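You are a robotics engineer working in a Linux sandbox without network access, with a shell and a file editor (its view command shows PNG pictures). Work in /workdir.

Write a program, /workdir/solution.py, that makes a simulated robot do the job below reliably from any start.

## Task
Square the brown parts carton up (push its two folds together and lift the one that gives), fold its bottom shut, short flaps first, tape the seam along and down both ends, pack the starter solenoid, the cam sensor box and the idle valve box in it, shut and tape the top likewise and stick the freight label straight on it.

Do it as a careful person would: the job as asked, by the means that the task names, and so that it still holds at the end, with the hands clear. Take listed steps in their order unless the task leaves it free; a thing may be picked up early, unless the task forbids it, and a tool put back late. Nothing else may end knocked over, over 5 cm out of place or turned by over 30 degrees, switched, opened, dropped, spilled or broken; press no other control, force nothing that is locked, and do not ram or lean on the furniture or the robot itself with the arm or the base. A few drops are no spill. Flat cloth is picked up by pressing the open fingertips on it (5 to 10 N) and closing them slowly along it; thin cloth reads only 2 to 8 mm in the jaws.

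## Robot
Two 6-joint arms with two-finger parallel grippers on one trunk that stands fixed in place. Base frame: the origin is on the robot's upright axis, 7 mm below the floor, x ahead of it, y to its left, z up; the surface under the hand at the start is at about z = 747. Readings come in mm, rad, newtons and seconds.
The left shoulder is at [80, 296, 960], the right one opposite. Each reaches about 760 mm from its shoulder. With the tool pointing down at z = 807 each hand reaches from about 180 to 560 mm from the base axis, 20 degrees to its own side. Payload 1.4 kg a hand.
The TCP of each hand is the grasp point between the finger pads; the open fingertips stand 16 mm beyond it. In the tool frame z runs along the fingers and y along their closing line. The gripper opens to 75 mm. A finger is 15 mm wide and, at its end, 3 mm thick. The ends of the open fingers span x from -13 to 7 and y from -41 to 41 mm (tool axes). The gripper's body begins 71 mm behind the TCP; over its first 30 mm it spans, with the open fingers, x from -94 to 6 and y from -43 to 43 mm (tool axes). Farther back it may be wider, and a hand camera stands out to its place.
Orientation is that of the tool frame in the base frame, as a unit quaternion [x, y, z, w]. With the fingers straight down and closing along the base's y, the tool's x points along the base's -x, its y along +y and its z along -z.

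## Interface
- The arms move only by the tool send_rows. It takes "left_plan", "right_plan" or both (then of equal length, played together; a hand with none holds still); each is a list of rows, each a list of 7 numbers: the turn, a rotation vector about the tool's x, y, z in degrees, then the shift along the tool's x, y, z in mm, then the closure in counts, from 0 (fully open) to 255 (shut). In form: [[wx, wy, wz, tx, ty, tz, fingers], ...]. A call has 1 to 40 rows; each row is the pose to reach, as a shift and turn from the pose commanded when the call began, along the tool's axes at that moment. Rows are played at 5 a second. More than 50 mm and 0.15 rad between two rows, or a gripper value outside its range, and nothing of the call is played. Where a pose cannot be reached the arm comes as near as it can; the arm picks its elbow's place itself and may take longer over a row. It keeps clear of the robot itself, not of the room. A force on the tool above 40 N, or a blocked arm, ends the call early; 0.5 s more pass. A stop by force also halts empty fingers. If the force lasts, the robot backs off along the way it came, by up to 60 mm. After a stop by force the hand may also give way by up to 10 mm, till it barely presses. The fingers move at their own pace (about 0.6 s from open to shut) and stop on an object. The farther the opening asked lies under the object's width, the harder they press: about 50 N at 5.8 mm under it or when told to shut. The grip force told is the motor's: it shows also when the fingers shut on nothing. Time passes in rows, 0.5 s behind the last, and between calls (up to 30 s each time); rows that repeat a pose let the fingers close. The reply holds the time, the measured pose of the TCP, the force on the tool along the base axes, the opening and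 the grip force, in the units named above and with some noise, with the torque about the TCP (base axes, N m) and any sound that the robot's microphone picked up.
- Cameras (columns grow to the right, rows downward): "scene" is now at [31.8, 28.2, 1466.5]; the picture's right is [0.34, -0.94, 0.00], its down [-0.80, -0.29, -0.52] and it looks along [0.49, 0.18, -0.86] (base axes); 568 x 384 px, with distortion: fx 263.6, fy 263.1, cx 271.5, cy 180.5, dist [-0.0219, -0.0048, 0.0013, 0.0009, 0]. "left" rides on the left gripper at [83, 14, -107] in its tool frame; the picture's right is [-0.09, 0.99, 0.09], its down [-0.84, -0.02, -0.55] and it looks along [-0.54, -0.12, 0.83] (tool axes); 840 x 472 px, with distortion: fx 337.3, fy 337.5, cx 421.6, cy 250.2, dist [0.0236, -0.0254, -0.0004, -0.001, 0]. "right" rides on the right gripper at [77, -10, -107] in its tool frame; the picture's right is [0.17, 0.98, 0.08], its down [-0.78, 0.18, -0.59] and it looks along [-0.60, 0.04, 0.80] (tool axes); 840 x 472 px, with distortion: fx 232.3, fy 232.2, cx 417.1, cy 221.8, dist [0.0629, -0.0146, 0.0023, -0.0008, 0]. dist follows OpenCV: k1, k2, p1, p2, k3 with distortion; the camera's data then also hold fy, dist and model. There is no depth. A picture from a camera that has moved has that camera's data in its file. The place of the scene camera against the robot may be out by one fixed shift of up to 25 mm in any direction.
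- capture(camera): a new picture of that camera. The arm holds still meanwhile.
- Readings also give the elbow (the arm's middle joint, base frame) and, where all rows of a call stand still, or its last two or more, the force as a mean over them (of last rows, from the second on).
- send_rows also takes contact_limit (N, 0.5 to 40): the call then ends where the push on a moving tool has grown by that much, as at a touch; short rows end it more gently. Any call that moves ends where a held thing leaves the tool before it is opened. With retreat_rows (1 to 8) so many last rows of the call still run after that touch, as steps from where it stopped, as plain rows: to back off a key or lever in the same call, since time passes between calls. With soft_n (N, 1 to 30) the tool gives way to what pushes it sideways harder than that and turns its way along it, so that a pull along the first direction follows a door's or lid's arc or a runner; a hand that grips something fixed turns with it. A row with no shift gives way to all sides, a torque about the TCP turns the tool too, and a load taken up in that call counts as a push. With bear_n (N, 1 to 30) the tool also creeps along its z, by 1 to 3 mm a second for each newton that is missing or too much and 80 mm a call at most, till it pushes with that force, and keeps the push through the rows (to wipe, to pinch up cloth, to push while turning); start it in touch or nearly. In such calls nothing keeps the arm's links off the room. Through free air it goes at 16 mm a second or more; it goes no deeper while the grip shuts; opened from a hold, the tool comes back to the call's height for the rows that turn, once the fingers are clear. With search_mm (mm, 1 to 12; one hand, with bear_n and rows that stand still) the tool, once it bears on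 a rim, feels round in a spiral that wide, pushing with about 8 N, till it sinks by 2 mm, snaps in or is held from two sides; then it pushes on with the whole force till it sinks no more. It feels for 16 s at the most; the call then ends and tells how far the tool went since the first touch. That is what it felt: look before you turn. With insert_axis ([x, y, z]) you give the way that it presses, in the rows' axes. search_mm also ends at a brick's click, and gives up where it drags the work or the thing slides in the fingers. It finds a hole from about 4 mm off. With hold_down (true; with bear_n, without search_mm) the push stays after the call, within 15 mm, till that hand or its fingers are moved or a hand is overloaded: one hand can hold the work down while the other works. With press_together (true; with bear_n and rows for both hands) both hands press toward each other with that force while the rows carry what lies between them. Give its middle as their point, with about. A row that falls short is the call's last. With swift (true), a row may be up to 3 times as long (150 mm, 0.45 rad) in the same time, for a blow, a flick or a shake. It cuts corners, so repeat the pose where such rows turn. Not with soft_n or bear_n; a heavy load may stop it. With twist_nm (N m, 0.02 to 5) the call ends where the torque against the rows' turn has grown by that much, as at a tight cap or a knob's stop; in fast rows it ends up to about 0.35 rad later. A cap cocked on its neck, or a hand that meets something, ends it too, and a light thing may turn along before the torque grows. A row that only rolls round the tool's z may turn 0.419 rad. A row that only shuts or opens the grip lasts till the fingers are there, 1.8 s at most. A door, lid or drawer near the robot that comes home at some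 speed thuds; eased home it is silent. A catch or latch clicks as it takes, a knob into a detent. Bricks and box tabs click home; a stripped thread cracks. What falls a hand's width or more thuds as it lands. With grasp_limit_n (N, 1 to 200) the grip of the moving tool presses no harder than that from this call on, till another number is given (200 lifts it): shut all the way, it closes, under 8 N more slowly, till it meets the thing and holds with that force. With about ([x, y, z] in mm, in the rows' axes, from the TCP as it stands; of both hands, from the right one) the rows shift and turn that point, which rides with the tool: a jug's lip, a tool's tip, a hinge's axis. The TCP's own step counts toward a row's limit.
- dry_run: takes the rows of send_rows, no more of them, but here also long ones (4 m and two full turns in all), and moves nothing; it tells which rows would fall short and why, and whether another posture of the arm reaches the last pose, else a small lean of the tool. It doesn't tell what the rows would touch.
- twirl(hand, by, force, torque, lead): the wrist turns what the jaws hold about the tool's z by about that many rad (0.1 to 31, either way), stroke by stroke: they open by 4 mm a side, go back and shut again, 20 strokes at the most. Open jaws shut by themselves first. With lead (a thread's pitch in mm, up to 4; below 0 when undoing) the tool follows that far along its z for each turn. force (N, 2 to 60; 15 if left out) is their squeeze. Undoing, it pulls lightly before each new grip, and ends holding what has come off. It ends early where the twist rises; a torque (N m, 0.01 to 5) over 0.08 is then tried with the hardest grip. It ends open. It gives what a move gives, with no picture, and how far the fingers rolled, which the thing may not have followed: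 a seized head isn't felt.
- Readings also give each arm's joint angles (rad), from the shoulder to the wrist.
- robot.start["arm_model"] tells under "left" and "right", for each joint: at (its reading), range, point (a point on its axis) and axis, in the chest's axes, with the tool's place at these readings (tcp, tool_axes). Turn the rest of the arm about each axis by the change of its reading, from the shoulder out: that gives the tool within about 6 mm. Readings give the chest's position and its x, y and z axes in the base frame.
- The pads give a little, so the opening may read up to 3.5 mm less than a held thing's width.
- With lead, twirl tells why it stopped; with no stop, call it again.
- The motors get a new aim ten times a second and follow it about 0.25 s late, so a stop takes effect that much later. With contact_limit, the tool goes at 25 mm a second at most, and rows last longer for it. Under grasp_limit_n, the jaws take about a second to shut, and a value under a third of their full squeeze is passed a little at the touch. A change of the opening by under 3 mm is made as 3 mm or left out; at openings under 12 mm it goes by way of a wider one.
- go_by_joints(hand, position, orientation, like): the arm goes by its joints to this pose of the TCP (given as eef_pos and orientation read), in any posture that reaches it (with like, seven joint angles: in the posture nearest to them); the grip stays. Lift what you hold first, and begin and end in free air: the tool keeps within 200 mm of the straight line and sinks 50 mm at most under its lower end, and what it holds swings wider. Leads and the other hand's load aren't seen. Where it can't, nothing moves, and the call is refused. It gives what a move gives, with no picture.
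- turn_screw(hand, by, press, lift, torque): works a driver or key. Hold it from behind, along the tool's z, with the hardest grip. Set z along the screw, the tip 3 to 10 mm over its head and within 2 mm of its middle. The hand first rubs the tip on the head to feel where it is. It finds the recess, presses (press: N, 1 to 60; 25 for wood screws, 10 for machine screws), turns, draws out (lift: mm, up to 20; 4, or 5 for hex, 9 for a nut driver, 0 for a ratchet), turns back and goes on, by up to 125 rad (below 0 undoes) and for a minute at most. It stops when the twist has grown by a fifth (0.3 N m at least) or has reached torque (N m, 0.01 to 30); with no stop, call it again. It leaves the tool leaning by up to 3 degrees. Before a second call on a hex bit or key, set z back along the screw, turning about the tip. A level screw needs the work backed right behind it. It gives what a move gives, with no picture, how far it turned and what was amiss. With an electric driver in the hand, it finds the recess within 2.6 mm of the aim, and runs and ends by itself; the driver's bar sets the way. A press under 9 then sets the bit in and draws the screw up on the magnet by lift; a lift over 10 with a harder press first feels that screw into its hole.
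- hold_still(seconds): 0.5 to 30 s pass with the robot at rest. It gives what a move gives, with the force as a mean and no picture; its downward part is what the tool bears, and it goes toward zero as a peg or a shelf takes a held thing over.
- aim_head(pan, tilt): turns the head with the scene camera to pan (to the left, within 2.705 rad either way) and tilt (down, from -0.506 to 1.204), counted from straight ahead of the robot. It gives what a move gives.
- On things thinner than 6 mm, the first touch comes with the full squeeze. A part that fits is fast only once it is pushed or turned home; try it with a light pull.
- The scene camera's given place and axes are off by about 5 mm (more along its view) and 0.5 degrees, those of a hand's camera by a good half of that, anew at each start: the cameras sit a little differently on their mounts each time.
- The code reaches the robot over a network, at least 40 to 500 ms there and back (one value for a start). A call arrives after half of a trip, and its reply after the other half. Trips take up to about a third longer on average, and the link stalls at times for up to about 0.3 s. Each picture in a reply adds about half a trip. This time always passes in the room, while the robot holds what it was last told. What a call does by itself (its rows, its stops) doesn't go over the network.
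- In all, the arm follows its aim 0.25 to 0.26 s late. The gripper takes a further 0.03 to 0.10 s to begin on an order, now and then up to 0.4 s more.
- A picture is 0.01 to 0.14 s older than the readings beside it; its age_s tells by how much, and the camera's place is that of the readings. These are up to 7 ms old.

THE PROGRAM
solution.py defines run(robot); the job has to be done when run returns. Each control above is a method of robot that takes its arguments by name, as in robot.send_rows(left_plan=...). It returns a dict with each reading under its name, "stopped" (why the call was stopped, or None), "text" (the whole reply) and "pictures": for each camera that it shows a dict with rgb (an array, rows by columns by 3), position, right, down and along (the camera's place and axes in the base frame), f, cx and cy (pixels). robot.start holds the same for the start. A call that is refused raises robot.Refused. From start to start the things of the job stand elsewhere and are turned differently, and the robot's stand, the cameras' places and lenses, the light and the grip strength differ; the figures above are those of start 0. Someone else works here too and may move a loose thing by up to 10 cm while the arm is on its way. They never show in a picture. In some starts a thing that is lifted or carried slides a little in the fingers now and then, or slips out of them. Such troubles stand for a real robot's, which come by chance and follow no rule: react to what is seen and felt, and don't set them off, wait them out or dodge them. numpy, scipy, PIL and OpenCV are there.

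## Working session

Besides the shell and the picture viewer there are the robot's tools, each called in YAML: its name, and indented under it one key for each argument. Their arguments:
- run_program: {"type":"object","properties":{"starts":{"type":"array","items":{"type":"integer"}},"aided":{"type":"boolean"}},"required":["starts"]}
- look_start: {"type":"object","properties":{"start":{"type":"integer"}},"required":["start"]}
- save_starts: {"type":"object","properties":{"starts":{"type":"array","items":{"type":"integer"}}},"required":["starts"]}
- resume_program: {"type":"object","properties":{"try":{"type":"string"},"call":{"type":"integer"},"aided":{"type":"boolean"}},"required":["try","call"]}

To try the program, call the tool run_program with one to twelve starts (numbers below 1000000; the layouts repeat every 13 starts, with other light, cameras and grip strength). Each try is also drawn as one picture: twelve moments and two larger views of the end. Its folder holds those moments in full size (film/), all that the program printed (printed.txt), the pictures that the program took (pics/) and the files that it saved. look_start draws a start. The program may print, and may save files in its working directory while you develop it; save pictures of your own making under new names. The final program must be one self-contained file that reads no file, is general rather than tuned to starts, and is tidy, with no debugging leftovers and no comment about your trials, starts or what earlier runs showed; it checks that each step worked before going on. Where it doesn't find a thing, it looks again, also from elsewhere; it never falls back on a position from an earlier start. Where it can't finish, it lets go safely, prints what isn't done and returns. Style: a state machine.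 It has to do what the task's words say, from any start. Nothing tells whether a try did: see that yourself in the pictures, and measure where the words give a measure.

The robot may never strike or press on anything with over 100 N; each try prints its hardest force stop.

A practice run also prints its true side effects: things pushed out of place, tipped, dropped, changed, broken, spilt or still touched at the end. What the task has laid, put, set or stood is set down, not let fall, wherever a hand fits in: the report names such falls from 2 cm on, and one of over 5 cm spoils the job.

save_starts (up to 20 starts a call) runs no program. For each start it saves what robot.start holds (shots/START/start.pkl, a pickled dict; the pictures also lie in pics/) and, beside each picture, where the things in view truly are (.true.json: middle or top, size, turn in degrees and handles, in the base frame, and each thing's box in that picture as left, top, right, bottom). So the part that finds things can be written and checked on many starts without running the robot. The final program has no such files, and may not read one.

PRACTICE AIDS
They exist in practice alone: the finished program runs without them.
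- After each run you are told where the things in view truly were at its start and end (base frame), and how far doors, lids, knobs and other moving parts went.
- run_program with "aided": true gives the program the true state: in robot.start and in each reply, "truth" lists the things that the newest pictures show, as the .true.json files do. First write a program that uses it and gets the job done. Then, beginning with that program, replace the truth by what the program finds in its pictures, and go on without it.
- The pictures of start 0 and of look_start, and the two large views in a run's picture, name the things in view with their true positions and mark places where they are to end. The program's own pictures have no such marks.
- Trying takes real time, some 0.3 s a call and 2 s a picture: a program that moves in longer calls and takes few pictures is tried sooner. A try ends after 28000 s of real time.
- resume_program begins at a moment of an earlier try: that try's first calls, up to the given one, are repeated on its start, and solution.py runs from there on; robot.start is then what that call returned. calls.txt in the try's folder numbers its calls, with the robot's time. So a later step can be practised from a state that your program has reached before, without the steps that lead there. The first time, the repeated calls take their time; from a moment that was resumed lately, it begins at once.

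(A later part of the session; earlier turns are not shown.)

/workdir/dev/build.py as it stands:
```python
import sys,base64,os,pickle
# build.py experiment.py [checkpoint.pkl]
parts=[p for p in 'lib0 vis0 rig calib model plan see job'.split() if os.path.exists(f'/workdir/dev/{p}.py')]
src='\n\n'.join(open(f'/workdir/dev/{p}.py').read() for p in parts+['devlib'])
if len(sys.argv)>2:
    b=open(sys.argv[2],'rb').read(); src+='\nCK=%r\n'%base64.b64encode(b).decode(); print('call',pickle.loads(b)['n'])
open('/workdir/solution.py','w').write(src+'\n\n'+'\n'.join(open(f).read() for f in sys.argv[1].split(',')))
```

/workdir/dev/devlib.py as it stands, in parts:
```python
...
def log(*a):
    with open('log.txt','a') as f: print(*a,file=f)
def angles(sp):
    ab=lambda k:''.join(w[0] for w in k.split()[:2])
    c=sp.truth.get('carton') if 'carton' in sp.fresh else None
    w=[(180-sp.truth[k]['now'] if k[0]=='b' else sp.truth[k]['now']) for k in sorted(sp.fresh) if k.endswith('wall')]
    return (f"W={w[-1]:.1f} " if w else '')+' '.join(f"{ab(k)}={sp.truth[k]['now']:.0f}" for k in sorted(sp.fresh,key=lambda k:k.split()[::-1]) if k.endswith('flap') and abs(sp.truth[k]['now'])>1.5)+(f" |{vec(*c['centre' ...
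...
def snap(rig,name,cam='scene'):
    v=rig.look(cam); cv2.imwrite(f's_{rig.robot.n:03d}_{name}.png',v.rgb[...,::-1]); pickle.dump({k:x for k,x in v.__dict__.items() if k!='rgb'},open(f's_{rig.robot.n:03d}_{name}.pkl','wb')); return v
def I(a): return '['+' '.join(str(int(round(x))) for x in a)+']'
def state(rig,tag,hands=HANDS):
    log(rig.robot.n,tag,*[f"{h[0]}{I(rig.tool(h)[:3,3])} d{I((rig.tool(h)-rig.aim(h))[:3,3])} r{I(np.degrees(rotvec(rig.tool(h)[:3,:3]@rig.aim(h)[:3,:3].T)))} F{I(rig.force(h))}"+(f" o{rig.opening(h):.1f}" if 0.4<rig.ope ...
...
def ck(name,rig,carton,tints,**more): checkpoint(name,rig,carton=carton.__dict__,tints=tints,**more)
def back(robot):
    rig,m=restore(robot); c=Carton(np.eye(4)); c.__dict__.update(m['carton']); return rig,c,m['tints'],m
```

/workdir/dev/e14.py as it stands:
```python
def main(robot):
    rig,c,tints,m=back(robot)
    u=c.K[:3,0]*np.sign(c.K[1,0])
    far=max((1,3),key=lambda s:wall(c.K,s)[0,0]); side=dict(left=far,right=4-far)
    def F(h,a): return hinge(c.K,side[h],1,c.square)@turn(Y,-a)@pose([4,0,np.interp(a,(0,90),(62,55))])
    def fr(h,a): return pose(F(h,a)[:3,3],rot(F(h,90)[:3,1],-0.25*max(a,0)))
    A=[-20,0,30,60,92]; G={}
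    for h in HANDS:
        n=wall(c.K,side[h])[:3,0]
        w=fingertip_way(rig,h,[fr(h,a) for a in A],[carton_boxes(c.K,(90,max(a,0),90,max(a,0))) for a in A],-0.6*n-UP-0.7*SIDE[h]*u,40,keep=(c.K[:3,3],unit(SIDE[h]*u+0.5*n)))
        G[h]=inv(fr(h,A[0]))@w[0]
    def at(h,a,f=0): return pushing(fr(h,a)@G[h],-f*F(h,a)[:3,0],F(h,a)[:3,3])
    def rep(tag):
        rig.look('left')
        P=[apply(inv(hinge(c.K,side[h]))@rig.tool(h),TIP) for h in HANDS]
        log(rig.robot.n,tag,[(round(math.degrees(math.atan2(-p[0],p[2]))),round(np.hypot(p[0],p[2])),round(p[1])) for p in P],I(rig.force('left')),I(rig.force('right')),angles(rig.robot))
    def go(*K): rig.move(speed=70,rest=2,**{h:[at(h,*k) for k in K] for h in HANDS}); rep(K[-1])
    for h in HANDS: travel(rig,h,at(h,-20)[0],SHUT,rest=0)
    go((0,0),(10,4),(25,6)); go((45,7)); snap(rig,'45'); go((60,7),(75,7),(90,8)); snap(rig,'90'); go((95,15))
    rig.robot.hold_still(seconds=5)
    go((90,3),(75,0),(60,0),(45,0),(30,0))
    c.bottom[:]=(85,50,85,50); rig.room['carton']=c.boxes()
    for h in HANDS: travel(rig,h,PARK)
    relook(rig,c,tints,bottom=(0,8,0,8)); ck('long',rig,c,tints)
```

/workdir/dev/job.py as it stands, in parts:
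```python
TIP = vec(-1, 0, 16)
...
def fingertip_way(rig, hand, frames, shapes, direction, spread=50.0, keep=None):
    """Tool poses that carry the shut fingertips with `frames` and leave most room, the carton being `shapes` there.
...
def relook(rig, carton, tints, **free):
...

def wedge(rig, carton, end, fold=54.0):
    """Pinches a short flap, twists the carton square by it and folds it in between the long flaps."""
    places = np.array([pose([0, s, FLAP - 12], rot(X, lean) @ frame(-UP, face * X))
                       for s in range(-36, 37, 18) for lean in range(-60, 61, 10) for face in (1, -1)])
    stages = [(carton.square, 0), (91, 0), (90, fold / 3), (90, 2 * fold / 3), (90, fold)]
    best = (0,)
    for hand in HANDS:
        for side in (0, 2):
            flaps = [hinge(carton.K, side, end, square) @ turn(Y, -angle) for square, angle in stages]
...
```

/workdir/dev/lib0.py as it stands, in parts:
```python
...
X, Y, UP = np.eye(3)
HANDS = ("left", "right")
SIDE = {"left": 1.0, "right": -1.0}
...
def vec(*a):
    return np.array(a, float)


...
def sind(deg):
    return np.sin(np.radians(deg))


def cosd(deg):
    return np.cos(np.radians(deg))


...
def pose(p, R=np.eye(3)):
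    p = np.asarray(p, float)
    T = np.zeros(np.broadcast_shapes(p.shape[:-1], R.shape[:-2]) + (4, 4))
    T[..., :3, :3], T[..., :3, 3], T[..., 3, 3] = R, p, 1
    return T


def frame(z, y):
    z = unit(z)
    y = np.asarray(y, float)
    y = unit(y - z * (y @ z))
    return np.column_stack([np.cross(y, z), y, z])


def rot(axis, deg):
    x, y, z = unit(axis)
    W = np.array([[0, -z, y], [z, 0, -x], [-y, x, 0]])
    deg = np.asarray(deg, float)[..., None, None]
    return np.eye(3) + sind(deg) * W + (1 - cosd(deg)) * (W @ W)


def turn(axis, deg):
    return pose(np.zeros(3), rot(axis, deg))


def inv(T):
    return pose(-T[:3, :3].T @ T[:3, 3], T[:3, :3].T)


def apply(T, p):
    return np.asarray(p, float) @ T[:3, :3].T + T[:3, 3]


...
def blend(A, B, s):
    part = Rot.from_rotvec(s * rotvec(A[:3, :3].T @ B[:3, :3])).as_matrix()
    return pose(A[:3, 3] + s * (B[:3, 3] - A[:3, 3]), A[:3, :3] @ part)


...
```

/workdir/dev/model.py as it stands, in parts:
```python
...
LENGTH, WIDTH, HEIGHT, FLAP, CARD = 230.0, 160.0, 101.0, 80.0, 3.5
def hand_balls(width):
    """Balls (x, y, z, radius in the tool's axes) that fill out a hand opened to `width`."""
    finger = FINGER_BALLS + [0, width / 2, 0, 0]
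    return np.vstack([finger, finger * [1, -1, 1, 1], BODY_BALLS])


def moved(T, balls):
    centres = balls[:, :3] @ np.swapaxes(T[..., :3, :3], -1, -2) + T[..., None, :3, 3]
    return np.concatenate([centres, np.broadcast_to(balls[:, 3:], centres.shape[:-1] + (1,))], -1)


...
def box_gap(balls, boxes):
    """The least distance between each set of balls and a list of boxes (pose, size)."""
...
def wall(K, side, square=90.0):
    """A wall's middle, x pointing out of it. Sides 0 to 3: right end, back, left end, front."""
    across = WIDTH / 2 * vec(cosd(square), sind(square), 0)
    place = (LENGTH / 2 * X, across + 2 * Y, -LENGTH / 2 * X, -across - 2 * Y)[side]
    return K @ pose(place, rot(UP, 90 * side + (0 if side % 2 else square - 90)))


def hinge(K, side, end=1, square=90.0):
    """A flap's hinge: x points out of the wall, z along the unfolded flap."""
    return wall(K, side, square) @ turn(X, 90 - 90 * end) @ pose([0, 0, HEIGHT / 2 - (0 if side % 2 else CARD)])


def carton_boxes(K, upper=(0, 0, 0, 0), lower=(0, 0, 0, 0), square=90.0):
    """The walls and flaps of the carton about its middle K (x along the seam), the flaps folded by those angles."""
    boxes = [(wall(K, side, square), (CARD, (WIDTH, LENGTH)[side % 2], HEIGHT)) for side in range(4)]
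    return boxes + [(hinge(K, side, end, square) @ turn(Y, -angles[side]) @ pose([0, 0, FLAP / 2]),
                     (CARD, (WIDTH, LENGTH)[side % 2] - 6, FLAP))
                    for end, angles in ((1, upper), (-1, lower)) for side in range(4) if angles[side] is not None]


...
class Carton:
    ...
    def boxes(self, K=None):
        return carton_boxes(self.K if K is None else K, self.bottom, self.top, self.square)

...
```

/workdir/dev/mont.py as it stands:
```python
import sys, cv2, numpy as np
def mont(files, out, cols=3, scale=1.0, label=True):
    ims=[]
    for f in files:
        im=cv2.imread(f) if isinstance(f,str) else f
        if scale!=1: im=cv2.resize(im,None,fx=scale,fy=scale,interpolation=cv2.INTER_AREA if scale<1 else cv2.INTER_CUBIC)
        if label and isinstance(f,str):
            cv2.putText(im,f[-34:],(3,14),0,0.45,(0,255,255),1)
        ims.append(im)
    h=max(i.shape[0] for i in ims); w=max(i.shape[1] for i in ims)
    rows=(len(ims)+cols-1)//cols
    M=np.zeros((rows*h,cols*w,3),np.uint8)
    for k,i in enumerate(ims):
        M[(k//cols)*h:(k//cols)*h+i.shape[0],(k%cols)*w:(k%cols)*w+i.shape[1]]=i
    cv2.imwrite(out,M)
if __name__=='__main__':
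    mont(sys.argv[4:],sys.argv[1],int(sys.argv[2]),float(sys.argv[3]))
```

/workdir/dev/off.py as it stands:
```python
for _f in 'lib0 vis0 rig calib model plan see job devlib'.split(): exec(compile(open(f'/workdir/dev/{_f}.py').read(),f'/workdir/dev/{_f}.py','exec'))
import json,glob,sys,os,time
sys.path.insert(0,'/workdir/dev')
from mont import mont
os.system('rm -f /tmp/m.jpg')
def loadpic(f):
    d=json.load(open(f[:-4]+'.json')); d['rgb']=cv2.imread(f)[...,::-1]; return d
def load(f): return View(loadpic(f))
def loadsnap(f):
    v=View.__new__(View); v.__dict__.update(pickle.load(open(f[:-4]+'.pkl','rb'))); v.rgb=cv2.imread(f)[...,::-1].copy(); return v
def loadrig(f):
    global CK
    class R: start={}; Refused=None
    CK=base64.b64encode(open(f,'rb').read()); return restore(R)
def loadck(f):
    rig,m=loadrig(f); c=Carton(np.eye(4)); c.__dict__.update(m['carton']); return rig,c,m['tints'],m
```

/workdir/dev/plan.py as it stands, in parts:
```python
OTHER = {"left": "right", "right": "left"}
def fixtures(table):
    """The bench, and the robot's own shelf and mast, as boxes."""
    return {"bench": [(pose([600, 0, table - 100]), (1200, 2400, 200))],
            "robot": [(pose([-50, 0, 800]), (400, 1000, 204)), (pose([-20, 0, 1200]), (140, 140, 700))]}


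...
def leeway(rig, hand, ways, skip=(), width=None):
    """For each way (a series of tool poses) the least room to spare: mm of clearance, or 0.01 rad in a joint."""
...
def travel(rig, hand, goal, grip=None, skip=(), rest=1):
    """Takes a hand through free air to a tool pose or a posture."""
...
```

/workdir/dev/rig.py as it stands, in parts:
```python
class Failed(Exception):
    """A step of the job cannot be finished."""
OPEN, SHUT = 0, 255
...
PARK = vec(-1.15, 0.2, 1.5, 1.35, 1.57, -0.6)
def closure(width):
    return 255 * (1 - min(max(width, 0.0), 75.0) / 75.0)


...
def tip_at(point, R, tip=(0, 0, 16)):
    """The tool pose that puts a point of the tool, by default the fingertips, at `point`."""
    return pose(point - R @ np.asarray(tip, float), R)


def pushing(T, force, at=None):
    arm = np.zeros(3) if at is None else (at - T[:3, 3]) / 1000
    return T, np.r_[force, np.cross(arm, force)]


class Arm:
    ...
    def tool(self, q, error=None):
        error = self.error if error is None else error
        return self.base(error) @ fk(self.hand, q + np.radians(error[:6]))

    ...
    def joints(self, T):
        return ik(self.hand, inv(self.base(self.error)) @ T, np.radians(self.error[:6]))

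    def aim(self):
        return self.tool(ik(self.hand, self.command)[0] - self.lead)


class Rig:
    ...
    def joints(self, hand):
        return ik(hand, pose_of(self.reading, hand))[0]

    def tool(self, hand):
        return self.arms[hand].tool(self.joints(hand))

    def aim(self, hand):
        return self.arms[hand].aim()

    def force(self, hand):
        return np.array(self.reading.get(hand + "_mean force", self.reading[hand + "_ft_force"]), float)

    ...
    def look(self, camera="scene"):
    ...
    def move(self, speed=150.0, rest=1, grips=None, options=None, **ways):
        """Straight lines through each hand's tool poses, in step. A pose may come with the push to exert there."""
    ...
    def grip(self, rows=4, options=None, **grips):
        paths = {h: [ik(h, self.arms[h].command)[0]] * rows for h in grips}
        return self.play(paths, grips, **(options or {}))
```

resume_program:
  try: "031_start8"
  call: 131
  aided: true

```text
start 8: the program ran to its end; ended at 293 s after 18 calls; force stops 0; side effects: none; picture: runs/032_start8/film.png
truly, at the start (base frame, mm): brown parts carton middle [378.0, -123.0, 734.0], turned -96.0 degrees; starter solenoid middle [320.0, 281.0, 756.0], turned 68.0 degrees; brown parts carton inside top [334.0, -118.0, 816.0], turned -96.0 degrees; cam sensor box middle [309.0, 148.0, 752.0], turned 46.0 degrees; idle valve box middle [412.0, 137.0, 757.0], turned 110.0 degrees; freight label middle [549.0, 137.0, 808.0], turned -69.0 degrees; brown parts carton left wall middle [382.0, -88.0, 741.0], turned to 2.0 degrees (shut 90.0, open 0.0); brown parts carton front bottom flap middle [287.0, -113.0, 734.0], turned to 0.0 degrees (shut 90.0, open 0.0); brown parts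 carton left bottom flap middle [295.0, -79.0, 741.0], turned to 0.0 degrees (shut 90.0, open 0.0); brown parts carton back wall middle [362.0, -282.0, 744.0], turned to 178.0 degrees (shut 90.0, open 0.0); brown parts carton front top flap middle [469.0, -132.0, 734.0], turned to 0.0 degrees (shut 90.0, open 0.0); brown parts carton left top flap middle [469.0, -97.0, 741.0], turned to 0.0 degrees (shut 90.0, open 0.0); brown parts carton back bottom flap middle [271.0, -272.0, 744.0], turned to 0.0 degrees (shut 90.0, open 0.0); brown parts carton back top flap middle [453.0, -291.0, 744.0], turned to 0.0 degrees (shut 90.0, open 0.0); label feeder middle [574.0, 146.0, 770.0], turned -69.0 degrees; red tape gun middle [470.0, -464.0, 761.0], turned -20.0 degrees
truly, at the end (base frame, mm): brown parts carton middle [511.0, -7.0, 864.0], turned 128.0 degrees; starter solenoid middle [320.0, 281.0, 756.0], turned 68.0 degrees; brown parts carton inside top [446.0, -57.0, 909.0], turned 128.0 degrees; cam sensor box middle [309.0, 148.0, 752.0], turned 46.0 degrees; idle valve box middle [412.0, 138.0, 757.0], turned 109.0 degrees; freight label middle [549.0, 137.0, 808.0], turned -69.0 degrees; red tape gun middle [470.0, -464.0, 761.0], turned -20.0 degrees
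truly, parts that move: brown parts carton left wall turns from 90 (shut) to 0 (open) degrees: 2 at the start, 2 to 91.9 on the way, 87.7 at the end; brown parts carton front bottom flap turns from 90 (shut) to 0 (open) degrees: 0 at the start, -0.1 to 13.6 on the way, 1 at the end; brown parts carton left bottom flap turns from 90 (shut) to 0 (open) degrees: 0 at the start, 0 to 132 on the way, 74.6 at the end; brown parts carton back wall turns from 90 (shut) to 0 (open) degrees: 178 at the start, 88.1 to 178 on the way, 92.3 at the end; brown parts carton front top flap turns from 90 (shut) to 0 (open) degrees: 0 at the start, -4.3 to 4.7 on the way, -1.4 at the end; brown parts carton left top flap turns from 90 (shut) to 0 (open) degrees: 0 at the start, 0 to 1.2 on the way, 1.1 at the end; brown parts carton back bottom flap turns from 90 (shut) to 0 (open) degrees: 0 at the start, -2.6 to 10.8 on the way, 1 at the end; brown parts carton back top flap turns from 90 (shut) to 0 (open) degrees: 0 at the start, -2.3 to 6.9 on the way, 1.2 at the end
```

```bash
cd /workdir && ./last 3 0.8
```

```text
/workdir/runs/032_start8
way left 3 [-0.1 -1.  -0.3] [-0.2  0.3 -0.9]
way right 30 [ 0.3  0.9 -0.4] [ 0.8 -0.5 -0.4]
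135 (25, 6) [(0, 53, 6), (15, 51, -3)] [11 4 3] [-10 -5 4] W=89.8 bb=11 fb=10 lb=76 rb=79 |[497 -70 864] y108 t90
137 (45, 7) [(0, 54, 11), (24, 25, -5)] [12 6 9] [-12 -5 7] W=90.2 bb=9 fb=12 lb=76 rb=79 |[498 -63 864] y112 t90
140 (90, 8) [(-22, 57, 12), (63, 9, -21)] [10 7 15] [-12 -6 18] W=90.2 bb=9 fb=13 lb=77 rb=80 bt=-2 ft=5 |[500 -61 864] y113 t90
143 (95, 15) [(153, 21, 25), (-163, 64, 11)] [9 3 14] [-6 -2 4] W=90.2 bb=10 fb=13 lb=77 rb=80 bt=7 ft=-4 |[474 -57 864] y126 t90
146 (30, 0) [(-3, 64, 0), (-5, 19, 0)] [2 2 1] [-3 -2 -2] W=91.9 fb=2 lb=75 rb=79 |[494 -76 943] y113 t95
seen [405 -90 865] 101 moved [-19 8 0] 88 [85 50 85 33] [0 0 0 0] 0.07  |[511  -7 864] y128 t90
checkpoint long 149
```

View /tmp/m.jpg

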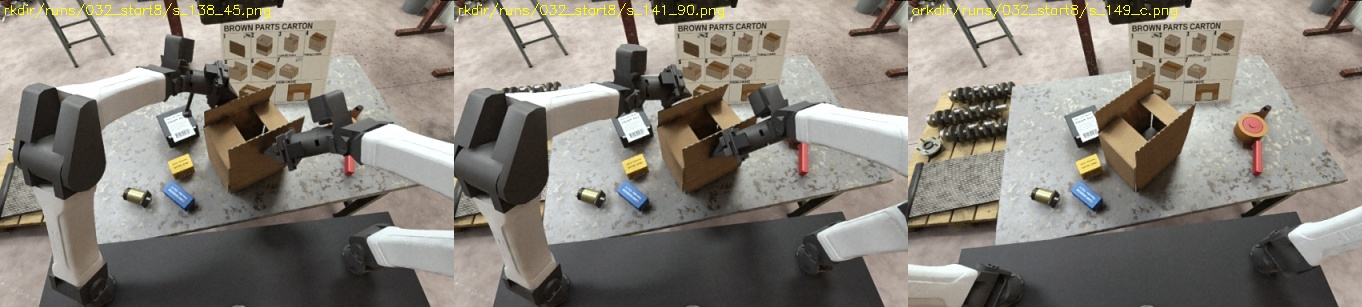

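```bash
cd /workdir && cat > dev/e15.py <<'E'
def main(robot):
    rig,c,tints,m=back(robot)
    side={h:max((0,2),key=lambda s:SIDE[h]*wall(c.K,s)[1,0]) for h in HANDS}
    def F(h,a): return hinge(c.K,side[h],1,c.square)@turn(Y,-a)@pose([4,0,np.interp(a,(0,90,160),(64,58,58))])
    def fr(h,a): return pose(F(h,a)[:3,3],rot(F(h,90)[:3,1],np.interp(a,(0,90,160),(35,22,0))))
    A=[-20,0,30,60,90,115,140,160]; G={}
    for h in HANDS:
        n=wall(c.K,side[h])[:3,0]
        w=fingertip_way(rig,h,[fr(h,a) for a in A],[carton_boxes(c.K,(max(a,0),0,max(a,0),0)) for a in A],-UP,40,keep=(c.K[:3,3],n))
        G[h]=inv(fr(h,A[0]))@w[0]
    def at(h,a,f=0): return pushing(fr(h,a)@G[h],-f*F(h,a)[:3,0],F(h,a)[:3,3])
    def rep(tag):
        rig.look('left')
        P=[apply(inv(hinge(c.K,side[h]))@rig.tool(h),TIP) for h in HANDS]
        log(rig.robot.n,tag,[(round(math.degrees(math.atan2(-p[0],p[2]))),round(np.hypot(p[0],p[2])),round(p[1])) for p in P],I(rig.force('left')),I(rig.force('right')),angles(rig.robot))
    def go(*K): rig.move(speed=70,rest=2,**{h:[at(h,*k) for k in K] for h in HANDS}); rep(K[-1])
    for h in HANDS: travel(rig,h,at(h,-20)[0],SHUT,rest=0)
    go((0,0),(10,2),(30,4),(45,4),(60,4)); go((75,4),(90,4)); snap(rig,'90')
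    go((105,3),(120,3),(135,3)); go((150,3),(162,3)); snap(rig,'160')
    go(*[(a,0) for a in (150,135,115,100,85,70)])
    c.bottom[[0,2]]=88; rig.room['carton']=c.boxes()
    for h in HANDS: travel(rig,h,PARK)
    relook(rig,c,tints,square=3); ck('short',rig,c,tints)
    main2(rig,c,tints)
E
sed -e 's/^def main(robot):/def main2(rig,c,tints):/' -e '/back(robot)/d' -e "s/go((45,7)); snap/go((40,7)); assert abs(rig.force('left')[0])<10.5; snap/" dev/e14.py > dev/e14b.py
./b dev/e15.py,dev/e14b.py runs/031_start8/ck_wedge.pkl | tail -2; grep 'way\|wedge' /tmp/fake/log.txt
```

```text
seen [426 -112 865] 105 moved [0 0 0] 86 [85 50 85 50] [0 0 0 0] 1.0 
checkpoint long 137 67.0 s
way left -1 [ 0.  0. -1.] [0.9 0.5 0. ]
way right 5 [ 0.4  0.2 -0.9] [-0.6 -0.7 -0.4]
way left 14 [-0.1 -1.  -0.3] [-0.2  0.3 -0.9]
way right 30 [ 0.3  0.9 -0.4] [ 0.8 -0.5 -0.4]
```

resume_program:
  try: "031_start8"
  call: 102
  aided: true

```text
start 8: the program ran to its end; ended at 241 s after 17 calls; force stops 0; side effects: none; picture: runs/033_start8/film.png
truly, at the start (base frame, mm): brown parts carton middle [378.0, -123.0, 734.0], turned -96.0 degrees; starter solenoid middle [320.0, 281.0, 756.0], turned 68.0 degrees; brown parts carton inside top [334.0, -118.0, 816.0], turned -96.0 degrees; cam sensor box middle [309.0, 148.0, 752.0], turned 46.0 degrees; idle valve box middle [412.0, 137.0, 757.0], turned 110.0 degrees; freight label middle [549.0, 137.0, 808.0], turned -69.0 degrees; brown parts carton left wall middle [382.0, -88.0, 741.0], turned to 2.0 degrees (shut 90.0, open 0.0); brown parts carton front bottom flap middle [287.0, -113.0, 734.0], turned to 0.0 degrees (shut 90.0, open 0.0); brown parts carton left bottom flap middle [295.0,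 -79.0, 741.0], turned to 0.0 degrees (shut 90.0, open 0.0); brown parts carton back wall middle [362.0, -282.0, 744.0], turned to 178.0 degrees (shut 90.0, open 0.0); brown parts carton front top flap middle [469.0, -132.0, 734.0], turned to 0.0 degrees (shut 90.0, open 0.0); brown parts carton left top flap middle [469.0, -97.0, 741.0], turned to 0.0 degrees (shut 90.0, open 0.0); brown parts carton back bottom flap middle [271.0, -272.0, 744.0], turned to 0.0 degrees (shut 90.0, open 0.0); brown parts carton back top flap middle [453.0, -291.0, 744.0], turned to 0.0 degrees (shut 90.0, open 0.0); label feeder middle [574.0, 146.0, 770.0], turned -69.0 degrees; red tape gun middle [470.0, -464.0, 761.0], turned -20.0 degrees
truly, at the end (base frame, mm): brown parts carton middle [529.0, 69.0, 808.0], turned 153.0 degrees; starter solenoid middle [320.0, 281.0, 756.0], turned 68.0 degrees; cam sensor box middle [309.0, 148.0, 752.0], turned 46.0 degrees; idle valve box middle [411.0, 144.0, 757.0], turned 108.0 degrees; red tape gun middle [470.0, -464.0, 761.0], turned -20.0 degrees
truly, parts that move: brown parts carton left wall turns from 90 (shut) to 0 (open) degrees: 2 at the start, 2 to 98.1 on the way, 83.1 at the end; brown parts carton front bottom flap turns from 90 (shut) to 0 (open) degrees: 0 at the start, -4.2 to 0.1 on the way, -1.6 at the end; brown parts carton left bottom flap turns from 90 (shut) to 0 (open) degrees: 0 at the start, 0 to 17.4 on the way, 6.8 at the end; brown parts carton back wall turns from 90 (shut) to 0 (open) degrees: 178 at the start, 81.9 to 178 on the way, 96.9 at the end; brown parts carton front top flap turns from 90 (shut) to 0 (open) degrees: 0 at the start, 0 to 4.9 on the way, 1.8 at the end; brown parts carton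 left top flap turns from 90 (shut) to 0 (open) degrees: 0 at the start, 0 to 1.2 on the way, 1.2 at the end; brown parts carton back bottom flap turns from 90 (shut) to 0 (open) degrees: 0 at the start, -7.1 to 1.4 on the way, -1.3 at the end; brown parts carton back top flap turns from 90 (shut) to 0 (open) degrees: 0 at the start, 0 to 4.6 on the way, 0.5 at the end
```

```bash
cd /workdir && ./last 3 0.8
```

```text
/workdir/runs/033_start8
way left -1 [ 0.  0. -1.] [0.9 0.5 0. ]
way right 5 [ 0.4  0.2 -0.9] [-0.6 -0.7 -0.4]
106 (60, 4) [(55, 46, 4), (47, 44, 8)] [-1 3 2] [2 -5 4] W=87.2 lb=12 rb=73 |[485 -61 864] y107 t90
108 (90, 4) [(68, 51, 11), (88, 46, 4)] [-2 5 10] [1 -3 3] W=96.8 bb=-2 fb=-3 lb=8 rb=40 |[466 -28 864] y109 t90
111 (135, 3) [(70, 39, 18), (139, 40, 8)] [-1 4 21] [0 -3 6] W=98.1 bb=-4 fb=-4 lb=16 rb=40 bt=5 |[461 -26 864] y109 t90
113 (162, 3) [(66, 32, 15), (150, 30, 23)] [-1 1 25] [-1 -1 10] W=98.0 bb=-7 fb=-4 lb=17 rb=40 ft=5 |[467 -24 864] y109 t90
116 (70, 0) [(69, 59, 4), (68, 60, 3)] [0 -1 -1] [0 0 -1] W=92.7 lb=7 rb=37 |[447 -22 864] y111 t90
seen [462 -99 865] 82 moved [36 14 0] 81 [88 0 88 0] [0 0 0 0] 0.06  |[529  69 808] y153 t36
checkpoint short 119
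fingertip_way:raise Failed(f"the {hand} hand cannot reach the carton") < main2:w=fingertip_way(rig,h,[fr(h,a) for a in A],[carton_boxes(c.K,(90,max(a < main:main2(rig,c,tints) Failed('the left hand cannot reach the carton')
```

View /tmp/m.jpg

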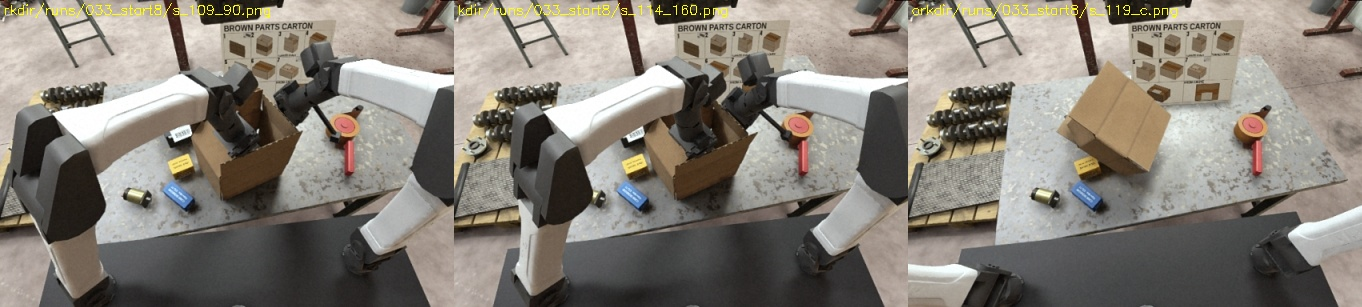

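```bash
cd /workdir && python3 - <<'E'
s=open('dev/job.py').read()
a=s.index('def wedge(')
s=s[:a]+'''def flaps_of(carton, end):
    return carton.bottom if end > 0 else carton.top


def without_flap(carton, end, side):
    angles = [None if s == side else a for s, a in enumerate(flaps_of(carton, end))]
    return carton_boxes(carton.K, *((angles, carton.top) if end > 0 else (carton.bottom, angles)))


def rest_angle(fold):
    return 0.6 * fold - 6


def bend(rig, carton, end, sides, folds=(54, 46)):
    """Pinches one of these flaps, twists the carton square by it, and breaks its crease. Gives the side."""
    best = (0,)
    for fold in folds:
        for side in sides:
            half = (WIDTH, LENGTH)[side % 2] / 2
            places = np.array([pose([0, s, FLAP - 12], rot(X, lean) @ frame(-UP, face * X)) for face in (1, -1)
                               for s in np.linspace(44 - half, half - 44, 5) for lean in range(-70, 71, 10)])
            stages = [(carton.square, 0), (91, 0), (90, fold / 3), (90, 2 * fold / 3), (90, fold)]
            ways = np.array([hinge(carton.K, side, end, w) @ turn(Y, -a) for w, a in stages])[None] @ places[:, None]
            own = box_gap(moved(ways[:, 1:], hand_balls(14)), without_flap(carton, end, side)).min(1)
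            own = np.minimum(own, box_gap(moved(ways[:, 0], hand_balls(40)), carton.boxes()))
            for hand in HANDS:
                spare = np.minimum(leeway(rig, hand, ways, ("carton", "arm"), 14), 3 * own)
                best = max(best, (spare.max(), hand, side, fold, ways[np.argmax(spare)]), key=lambda b: b[0])
        if best[0] > 12:
            break
    if not best[0]:
        raise Failed("a flap is out of reach")
    _, hand, side, fold, way = best
    log('bend', hand, side, fold, round(best[0]), way[0][:3, 2])
    back = pose(-45 * UP)
    park(rig, OTHER[hand])
    travel(rig, hand, way[0] @ back, closure(40))
    rig.move(speed=80, **{hand: way[0]})
    rig.grip(**{hand: SHUT}); state(rig, 'pinched', [hand])
    press = (2.8, 5.0)[side % 2]
    rig.move(speed=90, rest=2, **{hand: [pushing(T, -share * press * UP, carton.K[:3, 3])
                                         for T, share in zip(way[1:], (0.35, 0.75, 0.95, 1))]})
    rig.look(hand); state(rig, 'bent', [hand]); snap(rig, 'bent')
    rig.move(speed=120, **{hand: [way[3], blend(way[2], way[3], 0.6)]})
    rig.grip(**{hand: closure(20)})
    rig.move(**{hand: rig.aim(hand) @ back})
    carton.square, flaps_of(carton, end)[side] = 88.0, rest_angle(fold)
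    rig.room["carton"] = carton.boxes()
    park(rig, hand)
    return side


def park(rig, *hands):
    for hand in hands or HANDS:
        if np.abs(rig.joints(hand) - PARK).max() > 0.1:
            travel(rig, hand, PARK)


def tuck(rig, carton, end, side, reach=48.0, fold=160.0):
    """Pushes a bent short flap down with one open finger, then closes the jaws on flap and wall to over-fold it."""
    H, start = hinge(carton.K, side, end, carton.square), flaps_of(carton, end)[side]
    angles = np.r_[start - 22, np.linspace(start, 135, 7)]
    tips = np.array([apply(turn(Y, -a), [3, 0, reach]) for a in angles])
    tips = np.vstack([tips[0] + 45 * UP, tips])
    R = np.array([rot(X, lean) @ frame(-UP, face * X) for lean in range(-30, 31, 6) for face in (1, -1)])
    tools = np.concatenate([tip_at(s * Y + 39 * X, R, TIP) for s in range(-50, 51, 10)])
    ways = H @ pose(tips)[None] @ tools[:, None]
    own = box_gap(moved(ways, hand_balls(75)), without_flap(carton, end, side)).min(1)
    spare = {h: np.minimum(leeway(rig, h, ways, ("carton", "arm"), 75), 3 * own) for h in HANDS}
    hand = max(HANDS, key=lambda h: spare[h].max())
    if spare[hand].max() <= 0:
        raise Failed("a short flap is out of reach")
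    way = ways[np.argmax(spare[hand])]
    log('tuck', hand, side, round(spare[hand].max()), way[0][:3, 2])
    park(rig, OTHER[hand])
    travel(rig, hand, way[0], OPEN, rest=0)
    keys = [pushing(T, -np.interp(a - start, (0, 30), (0, 5)) * UP, apply(H, tip)) for T, a, tip in zip(way[1:], angles, tips[1:])]
    for part in (keys[:4], keys[4:6], keys[6:]):
        rig.move(speed=70, rest=2, **{hand: part}); rig.look(hand); state(rig, 'push', [hand])
    snap(rig, 'push')
    for width in (55, 38, 24):
        depth = math.sqrt(reach ** 2 - min(width - 7, 34) ** 2)
        T = pose(H[:3, :3] @ (vec(3 - width / 2, 0, -depth) - tips[-1] - 39 * X)) @ way[-1]
        rig.move(speed=60, rest=2, grips={hand: closure(width)}, **{hand: pushing(T, -3 * UP)}); rig.look(hand); state(rig, 'shut', [hand])
    rig.move(speed=70, grips={hand: closure(50)}, **{hand: [way[-1], way[-3], pose(70 * UP) @ way[-3]]}); rig.look(hand); state(rig, 'off', [hand])
    flaps_of(carton, end)[side] = 88
    rig.room["carton"] = carton.boxes()
    park(rig, hand)
'''
open('dev/job.py','w').write(s)
E
cat > dev/e16.py <<'E'
def main(robot):
    rig,c,tints,m=back(robot)
    tuck(rig,c,1,0); relook(rig,c,tints,square=3)
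    bend(rig,c,1,[2]); relook(rig,c,tints,square=3)
    tuck(rig,c,1,2); relook(rig,c,tints,square=3); ck('short',rig,c,tints)
E
./b dev/e16.py runs/031_start8/ck_wedge.pkl | tail -1; grep 'tuck\|bend' /tmp/fake/log.txt
```

```text
checkpoint short 149 65.8 s
tuck right 0 17 [ 0.4  0.1 -0.9]
bend right 2 54 36 [ 0.3  0.1 -0.9]
tuck right 2 24 [ 0.3  0.1 -1. ]
```

resume_program:
  try: "031_start8"
  call: 102
  aided: true

```text
start 8: the program ran to its end; ended at 282 s after 47 calls; force stops 0; side effects: none; picture: runs/034_start8/film.png
truly, at the start (base frame, mm): brown parts carton middle [378.0, -123.0, 734.0], turned -96.0 degrees; starter solenoid middle [320.0, 281.0, 756.0], turned 68.0 degrees; brown parts carton inside top [334.0, -118.0, 816.0], turned -96.0 degrees; cam sensor box middle [309.0, 148.0, 752.0], turned 46.0 degrees; idle valve box middle [412.0, 137.0, 757.0], turned 110.0 degrees; freight label middle [549.0, 137.0, 808.0], turned -69.0 degrees; brown parts carton left wall middle [382.0, -88.0, 741.0], turned to 2.0 degrees (shut 90.0, open 0.0); brown parts carton front bottom flap middle [287.0, -113.0, 734.0], turned to 0.0 degrees (shut 90.0, open 0.0); brown parts carton left bottom flap middle [295.0, -79.0, 741.0], turned to 0.0 degrees (shut 90.0, open 0.0); brown parts carton back wall middle [362.0, -282.0, 744.0], turned to 178.0 degrees (shut 90.0, open 0.0); brown parts carton front top flap middle [469.0, -132.0, 734.0], turned to 0.0 degrees (shut 90.0, open 0.0); brown parts carton left top flap middle [469.0, -97.0, 741.0], turned to 0.0 degrees (shut 90.0, open 0.0); brown parts carton back bottom flap middle [271.0, -272.0, 744.0], turned to 0.0 degrees (shut 90.0, open 0.0); brown parts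 carton back top flap middle [453.0, -291.0, 744.0], turned to 0.0 degrees (shut 90.0, open 0.0); label feeder middle [574.0, 146.0, 770.0], turned -69.0 degrees; red tape gun middle [470.0, -464.0, 761.0], turned -20.0 degrees
truly, at the end (base frame, mm): brown parts carton middle [469.0, -101.0, 864.0], turned 100.0 degrees; starter solenoid middle [320.0, 281.0, 756.0], turned 68.0 degrees; brown parts carton inside top [388.0, -114.0, 909.0], turned 100.0 degrees; cam sensor box middle [309.0, 148.0, 752.0], turned 46.0 degrees; idle valve box middle [412.0, 138.0, 757.0], turned 109.0 degrees; freight label middle [549.0, 137.0, 808.0], turned -69.0 degrees; red tape gun middle [470.0, -464.0, 761.0], turned -20.0 degrees
truly, parts that move: brown parts carton left wall turns from 90 (shut) to 0 (open) degrees: 2 at the start, 2 to 87.7 on the way, 87.6 at the end; brown parts carton front bottom flap turns from 90 (shut) to 0 (open) degrees: 0 at the start, 0 to 0.1 on the way, 0.1 at the end; brown parts carton left bottom flap turns from 90 (shut) to 0 (open) degrees: 0 at the start, -0.1 to 155 on the way, 90.7 at the end; brown parts carton back wall turns from 90 (shut) to 0 (open) degrees: 178 at the start, 92.3 to 178 on the way, 92.4 at the end; brown parts carton front top flap turns from 90 (shut) to 0 (open) degrees: 0 at the start, 0 to 2.3 on the way, 1.2 at the end; brown parts carton left top flap turns from 90 (shut) to 0 (open) degrees: 0 at the start, 0 to 1.2 on the way, 1.2 at the end; brown parts carton back bottom flap turns from 90 (shut) to 0 (open) degrees: 0 at the start, -1.5 to 0.3 on the way, 0.3 at the end; brown parts carton back top flap turns from 90 (shut) to 0 (open) degrees: 0 at the start, -0.8 to 0.6 on the way, 0.2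 at the end
```

```bash
cd /workdir && ./last 3 0.7
```

```text
/workdir/runs/034_start8
tuck right 0 17 [ 0.4  0.1 -0.9]
105 push r[367 6 956] d[-3 15 5] r[3 0 1] F[0 4 7] W=85.8 rb=46 ft=2 |[ 492 -100  864] y104 t90
107 push r[371 -3 932] d[-1 12 10] r[3 -1 1] F[-1 1 7] W=87.6 rb=92 ft=2 |[492 -99 864] y103 t90
109 push r[367 -4 892] d[-2 -1 -2] r[0 1 0] F[1 0 3] W=86.8 rb=131 |[488 -93 864] y101 t90
112 shut r[372 -27 890] d[-3 3 -3] r[0 0 0] F[0 2 2] o54.8 W=87.6 rb=129
114 shut r[371 -24 889] d[-1 -2 0] r[0 0 0] F[0 -1 3] o38.0 W=87.6 rb=140
116 shut r[371 -18 888] d[-1 -3 7] r[0 0 0] F[-1 -1 6] o24.4 W=83.3 rb=159 ft=2
118 off r[371 -15 989] d[0 0 -2] r[-1 0 0] F[0 0 0] o50.2 W=87.5 rb=106 |[ 479 -109  864] y92 t90
seen [412 -110 865] 92 moved [-14 2 0] 88 [88 0 0 0] [0 0 0 0] 0.86  |[ 479 -109  864] y92 t90
bend right 2 54 25 [ 0.5 -0.  -0.9]
123 pinched r[397 -223 979] d[-1 1 0] r[0 0 0] F[0 0 0] o2.6 W=87.5 rb=103 |[ 480 -105  864] y92 t90
125 bent r[395 -171 953] d[-1 0 1] r[0 0 0] F[-1 -1 3] o2.6 W=87.6 lb=53 rb=88 |[ 477 -103  864] y94 t90
seen [408 -104 865] 94 moved [-4 6 0] 88 [88 0 26 0] [0 0 0 0] 0.84  |[ 475 -100  864] y94 t90
tuck right 2 23 [ 0.3  0.  -1. ]
134 push r[379 -226 953] d[-2 -8 2] r[-1 0 0] F[1 -2 6] W=87.6 lb=58 rb=88 |[476 -98 864] y94 t90
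136 push r[378 -219 923] d[-2 -8 0] r[-2 0 0] F[1 -2 6] W=87.6 lb=103 rb=88 |[476 -98 864] y94 t90
138 push r[378 -220 894] d[-3 2 -1] r[0 1 0] F[1 1 3] W=87.6 lb=133 rb=88 |[475 -99 864] y94 t90
141 shut r[376 -198 891] d[-3 -3 -2] r[-1 1 0] F[0 -1 2] o55.1 W=87.6 lb=127 rb=88 |[473 -98 864] y96 t90
143 shut r[377 -201 888] d[-2 3 -2] r[0 1 0] F[0 0 2] o36.2 W=87.6 lb=142 rb=88 |[475 -91 864] y95 t90
145 shut r[379 -206 884] d[-1 5 3] r[1 0 0] F[0 1 6] o24.1 W=87.7 lb=155 rb=88 |[473 -87 865] y96 t90
147 off r[379 -210 989] d[-1 1 -3] r[0 1 0] F[0 0 -1] o50.2 W=87.6 lb=91 rb=88 |[ 469 -101  864] y100 t90
seen [402 -112 865] 100 moved [-6 -9 0] 87 [88 0 88 0] [0 0 0 0] 0.81  |[ 469 -101  864] y100 t90
checkpoint short 149
```

View /tmp/m.jpg

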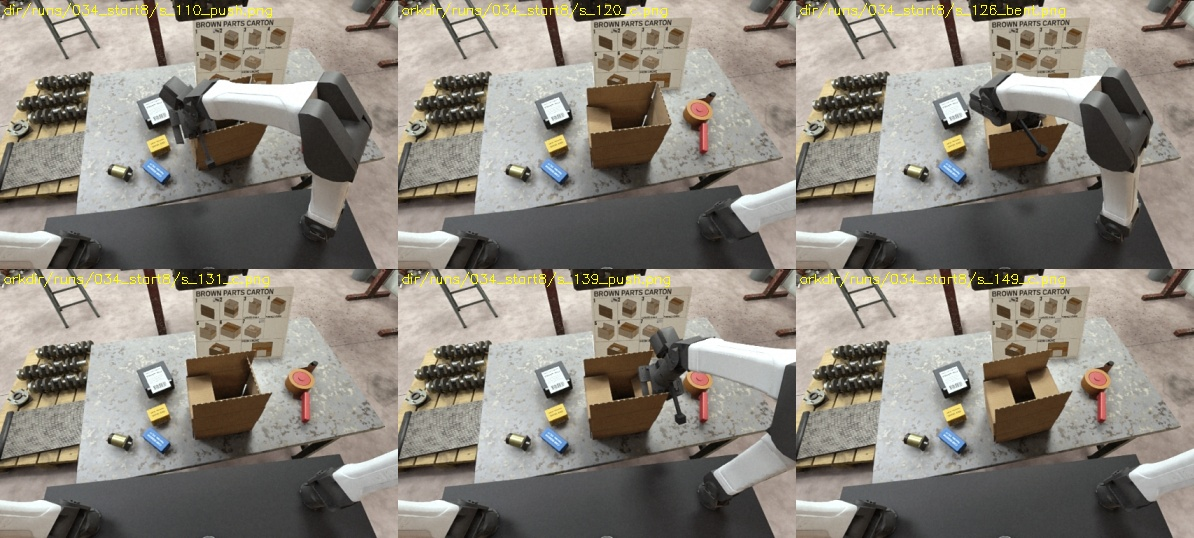

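```bash
cd /workdir && cat > /tmp/s5.py <<'E'
exec(open('/workdir/dev/off.py').read())
rig,c,tints,m=loadck('/workdir/runs/034_start8/ck_short.pkl')
import itertools
P=list(itertools.product((-98,-80,-50,0,50,80,98),range(-110,111,10),(1,-1)))
G=np.array([pose([0,s,FLAP-12],rot(X,a)@frame(-UP,f*X)) for s,a,f in P]); A=np.arange(0,81,10)
for z in (131,50):
 for x,y,yaw in ((402,-112,100),(450,-80,90),(450,-80,110)):
  K=pose([x,y,rig.table+z],rot(UP,yaw))
  for side in (1,3):
    H=[hinge(K,side)@turn(Y,-a) for a in A]
    own=np.array([box_gap(moved(h@G,hand_balls(8)),carton_boxes(K,[None if s==side else (90,30)[s%2] for s in range(4)],[None]*4)) for h in H])
    for hand in HANDS:
        L=np.array([leeway(rig,hand,(h@G)[:,None],('carton','arm'),14) for h in H])
        S=np.minimum.accumulate(np.minimum(L,3*own),0)
        k=max(np.flatnonzero(S.max(1)>8),default=0)
        print(z,x,yaw,'near' if side==1 else 'far ',hand[0],S.max(1).astype(int),P[np.argmax(S[k])])
E
python3 /tmp/s5.py
```

```text
131 402 100 near l [104  91  79  62  52  43  39  28  -5] (-98, 80, -1)
131 402 100 near r [ 74  53  45  27   8   0 -11 -23 -48] (-98, -60, -1)
131 402 100 far  l [77 77 77 74 59 50 45 28 -5] (98, -80, 1)
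131 402 100 far  r [ 44  44  44  44  24   9  -2  -9 -14] (98, 60, 1)
131 450 90 near l [88 71 55 45 27 26 25 21 -7] (-98, 90, -1)
131 450 90 near r [ 86  69  52  44   5  -5 -12 -23 -39] (-98, -60, 1)
131 450 90 far  l [40 40 40 40 38 26 25 25 -5] (98, -80, 1)
131 450 90 far  r [35 35 35 35 30 22 17 12 -5] (-80, 50, 1)
131 450 110 near l [111  99  86  68  63  53  45  28  -5] (-98, 80, -1)
131 450 110 near r [ 50  37  15   4 -16 -36 -42 -57 -74] (-98, -60, -1)
131 450 110 far  l [84 84 84 80 67 53 44 27 -5] (98, -80, 1)
131 450 110 far  r [ -2  -2  -2  -2  -2  -2 -11 -20 -32] (98, 70, 1)
50 402 100 near l [95 95 83 69 43 40 39 28 -5] (-98, 80, -1)
50 402 100 near r [ 91  68  60  41  18   8 -11 -20 -40] (-98, -60, -1)
50 402 100 far  l [86 86 86 85 54 26 16  3 -8] (98, -70, 1)
50 402 100 far  r [60 60 60 60 24 24 19 18 -5] (-98, 30, 1)
50 450 90 near l [94 77 62 50 33 18 18 16 -7] (-98, 90, -1)
50 450 90 near r [ 96  75  65  51  14  -5 -12 -23 -39] (0, -50, -1)
50 450 90 far  l [43 43 43 43 43 24 24 24 -5] (98, -40, -1)
50 450 90 far  r [53 53 53 53 41 41 40 29 -5] (-98, 30, 1)
50 450 110 near l [102 102  89  71  52  40  34  24  -5] (-98, 80, -1)
50 450 110 near r [ 68  49  40  16   4 -17 -39 -43 -62] (-98, -60, -1)
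50 450 110 far  l [ 92  92  92  90  54  26  16   3 -14] (98, -70, 1)
50 450 110 far  r [  8   8   8   8   7   6 -11 -20 -30] (98, 70, 1)
```

```bash
cd /workdir && cat > dev/gun.py <<'E'
ROLLER, ROLLER_RADIUS = vec(149, -51, 0), 12.5
GUN_BALLS = np.array([[x, -16, 0, 17] for x in range(-135, -20, 22)]
                     + [[43.5 + 30 * cosd(a), 10.5 + 30 * sind(a), 0, 28] for a in range(0, 360, 45)]
                     + [[105, -30, 0, 22], [*ROLLER, ROLLER_RADIUS]], float)


def gun_grasp(along, tilt, face):
    """The tool's pose in the gun's axes; with face 1 the hand's camera is on the roller's side."""
    return pose([along, -16, 0], rot(Y, -tilt) @ frame(-UP, -face * Y))


def gun_at(S, along, up, lean):
    """The gun's pose with its roller at a place in the seam's axes S (x the way of travel) and its handle leaning."""
    R = rot(Y, lean) @ np.column_stack([-UP, -X, Y])
    return S @ pose(vec(along, 0, up) - R @ ROLLER, R)
E
sed -i "s/model plan see job'/model plan see job gun'/" dev/build.py; sed -i "s/plan see job devlib/plan see job gun devlib/" dev/off.py
cat > /tmp/s6.py <<'E'
exec(open('/workdir/dev/off.py').read())
rig,c,tints,m=loadck('/workdir/runs/034_start8/ck_short.pkl'); rig.room=fixtures(rig.table)
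import itertools
P=list(itertools.product((-45,-80),range(-45,61,15),(1,-1))); G=np.array([gun_grasp(*p) for p in P])
keys=[(-150,-55,15),(-128,0,25),(-115,13,35),(115,13,45),(128,0,55),(128,-60,55),(135,-60,20)]
print(np.linalg.det(gun_at(np.eye(4),0,0,0)))
for face in (1,-1):
  sel=np.array([p[2]==face for p in P]); PP=[p for p in P if p[2]==face]
  for x,y in ((400,-100),(450,-100),(500,-100),(450,-170),(450,-30)):
    row=[]
    for yaw in range(60,301,20):
        W=np.stack([gun_at(pose([x,y,rig.table+z],rot(UP,yaw)),*k)@G[sel] for k in keys for z in (104,183)],1)
        s=leeway(rig,'right',W,('arm',),22); i=np.argmax(s); row.append('%3d/%-3d'%(s[i],PP[i][1]) if s[i]>0 else '   .   ')
    print(face,x,y,*row)
for gx,gy,gyaw in ((481,-466,-20),(250,-477,2),(410,-540,16)):
    A=pose([gx,gy,rig.table+29],rot(UP,gyaw)); s=leeway(rig,'right',np.stack([A@G,pose(60*UP)@A@G],1),('arm',),50)
    print(gx,[(p,int(v)) for p,v in zip(P,s) if v>0 and p[0]==-45])
E
python3 /tmp/s6.py
```

```text
1.0
1 400 -100    .     11/0     8/15     .       .       .       .       .       .       .       .       .       .   
1 450 -100    .       .     27/0     0/0      .       .       .       .       .       .       .       .       .   
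1 500 -100    .       .     44/0    19/15   26/15   10/30     .       .       .       .       .       .       .   
1 450 -170    .     19/0    34/15   13/15     .       .       .       .       .       .       .       .       .   
1 450 -30    .       .     20/0      .       .       .       .       .       .       .       .       .       .   
-1 400 -100    .       .       .       .       .       .       .       .       .       .       .       .       .   
-1 450 -100    .       .       .       .       .       .       .       .       .       .       .       .       .   
-1 500 -100    .       .       .       .       .       .       .       .       .       .       .       .       .   
-1 450 -170    .       .       .       .       .       .       .       .       .       .       .       .       .   
-1 450 -30    .       .       .       .       .       .       .       .       .       .       .       .       .   
481 [((-45, 0, -1), 13), ((-45, 15, -1), 13), ((-45, 30, -1), 15), ((-45, 45, -1), 17)]
250 [((-45, -30, -1), 14)]
410 [((-45, -15, -1), 13), ((-45, 0, -1), 12), ((-45, 15, 1), 8), ((-45, 15, -1), 13), ((-45, 30, 1), 14), ((-45, 30, -1), 15), ((-45, 45, -1), 17)]
```

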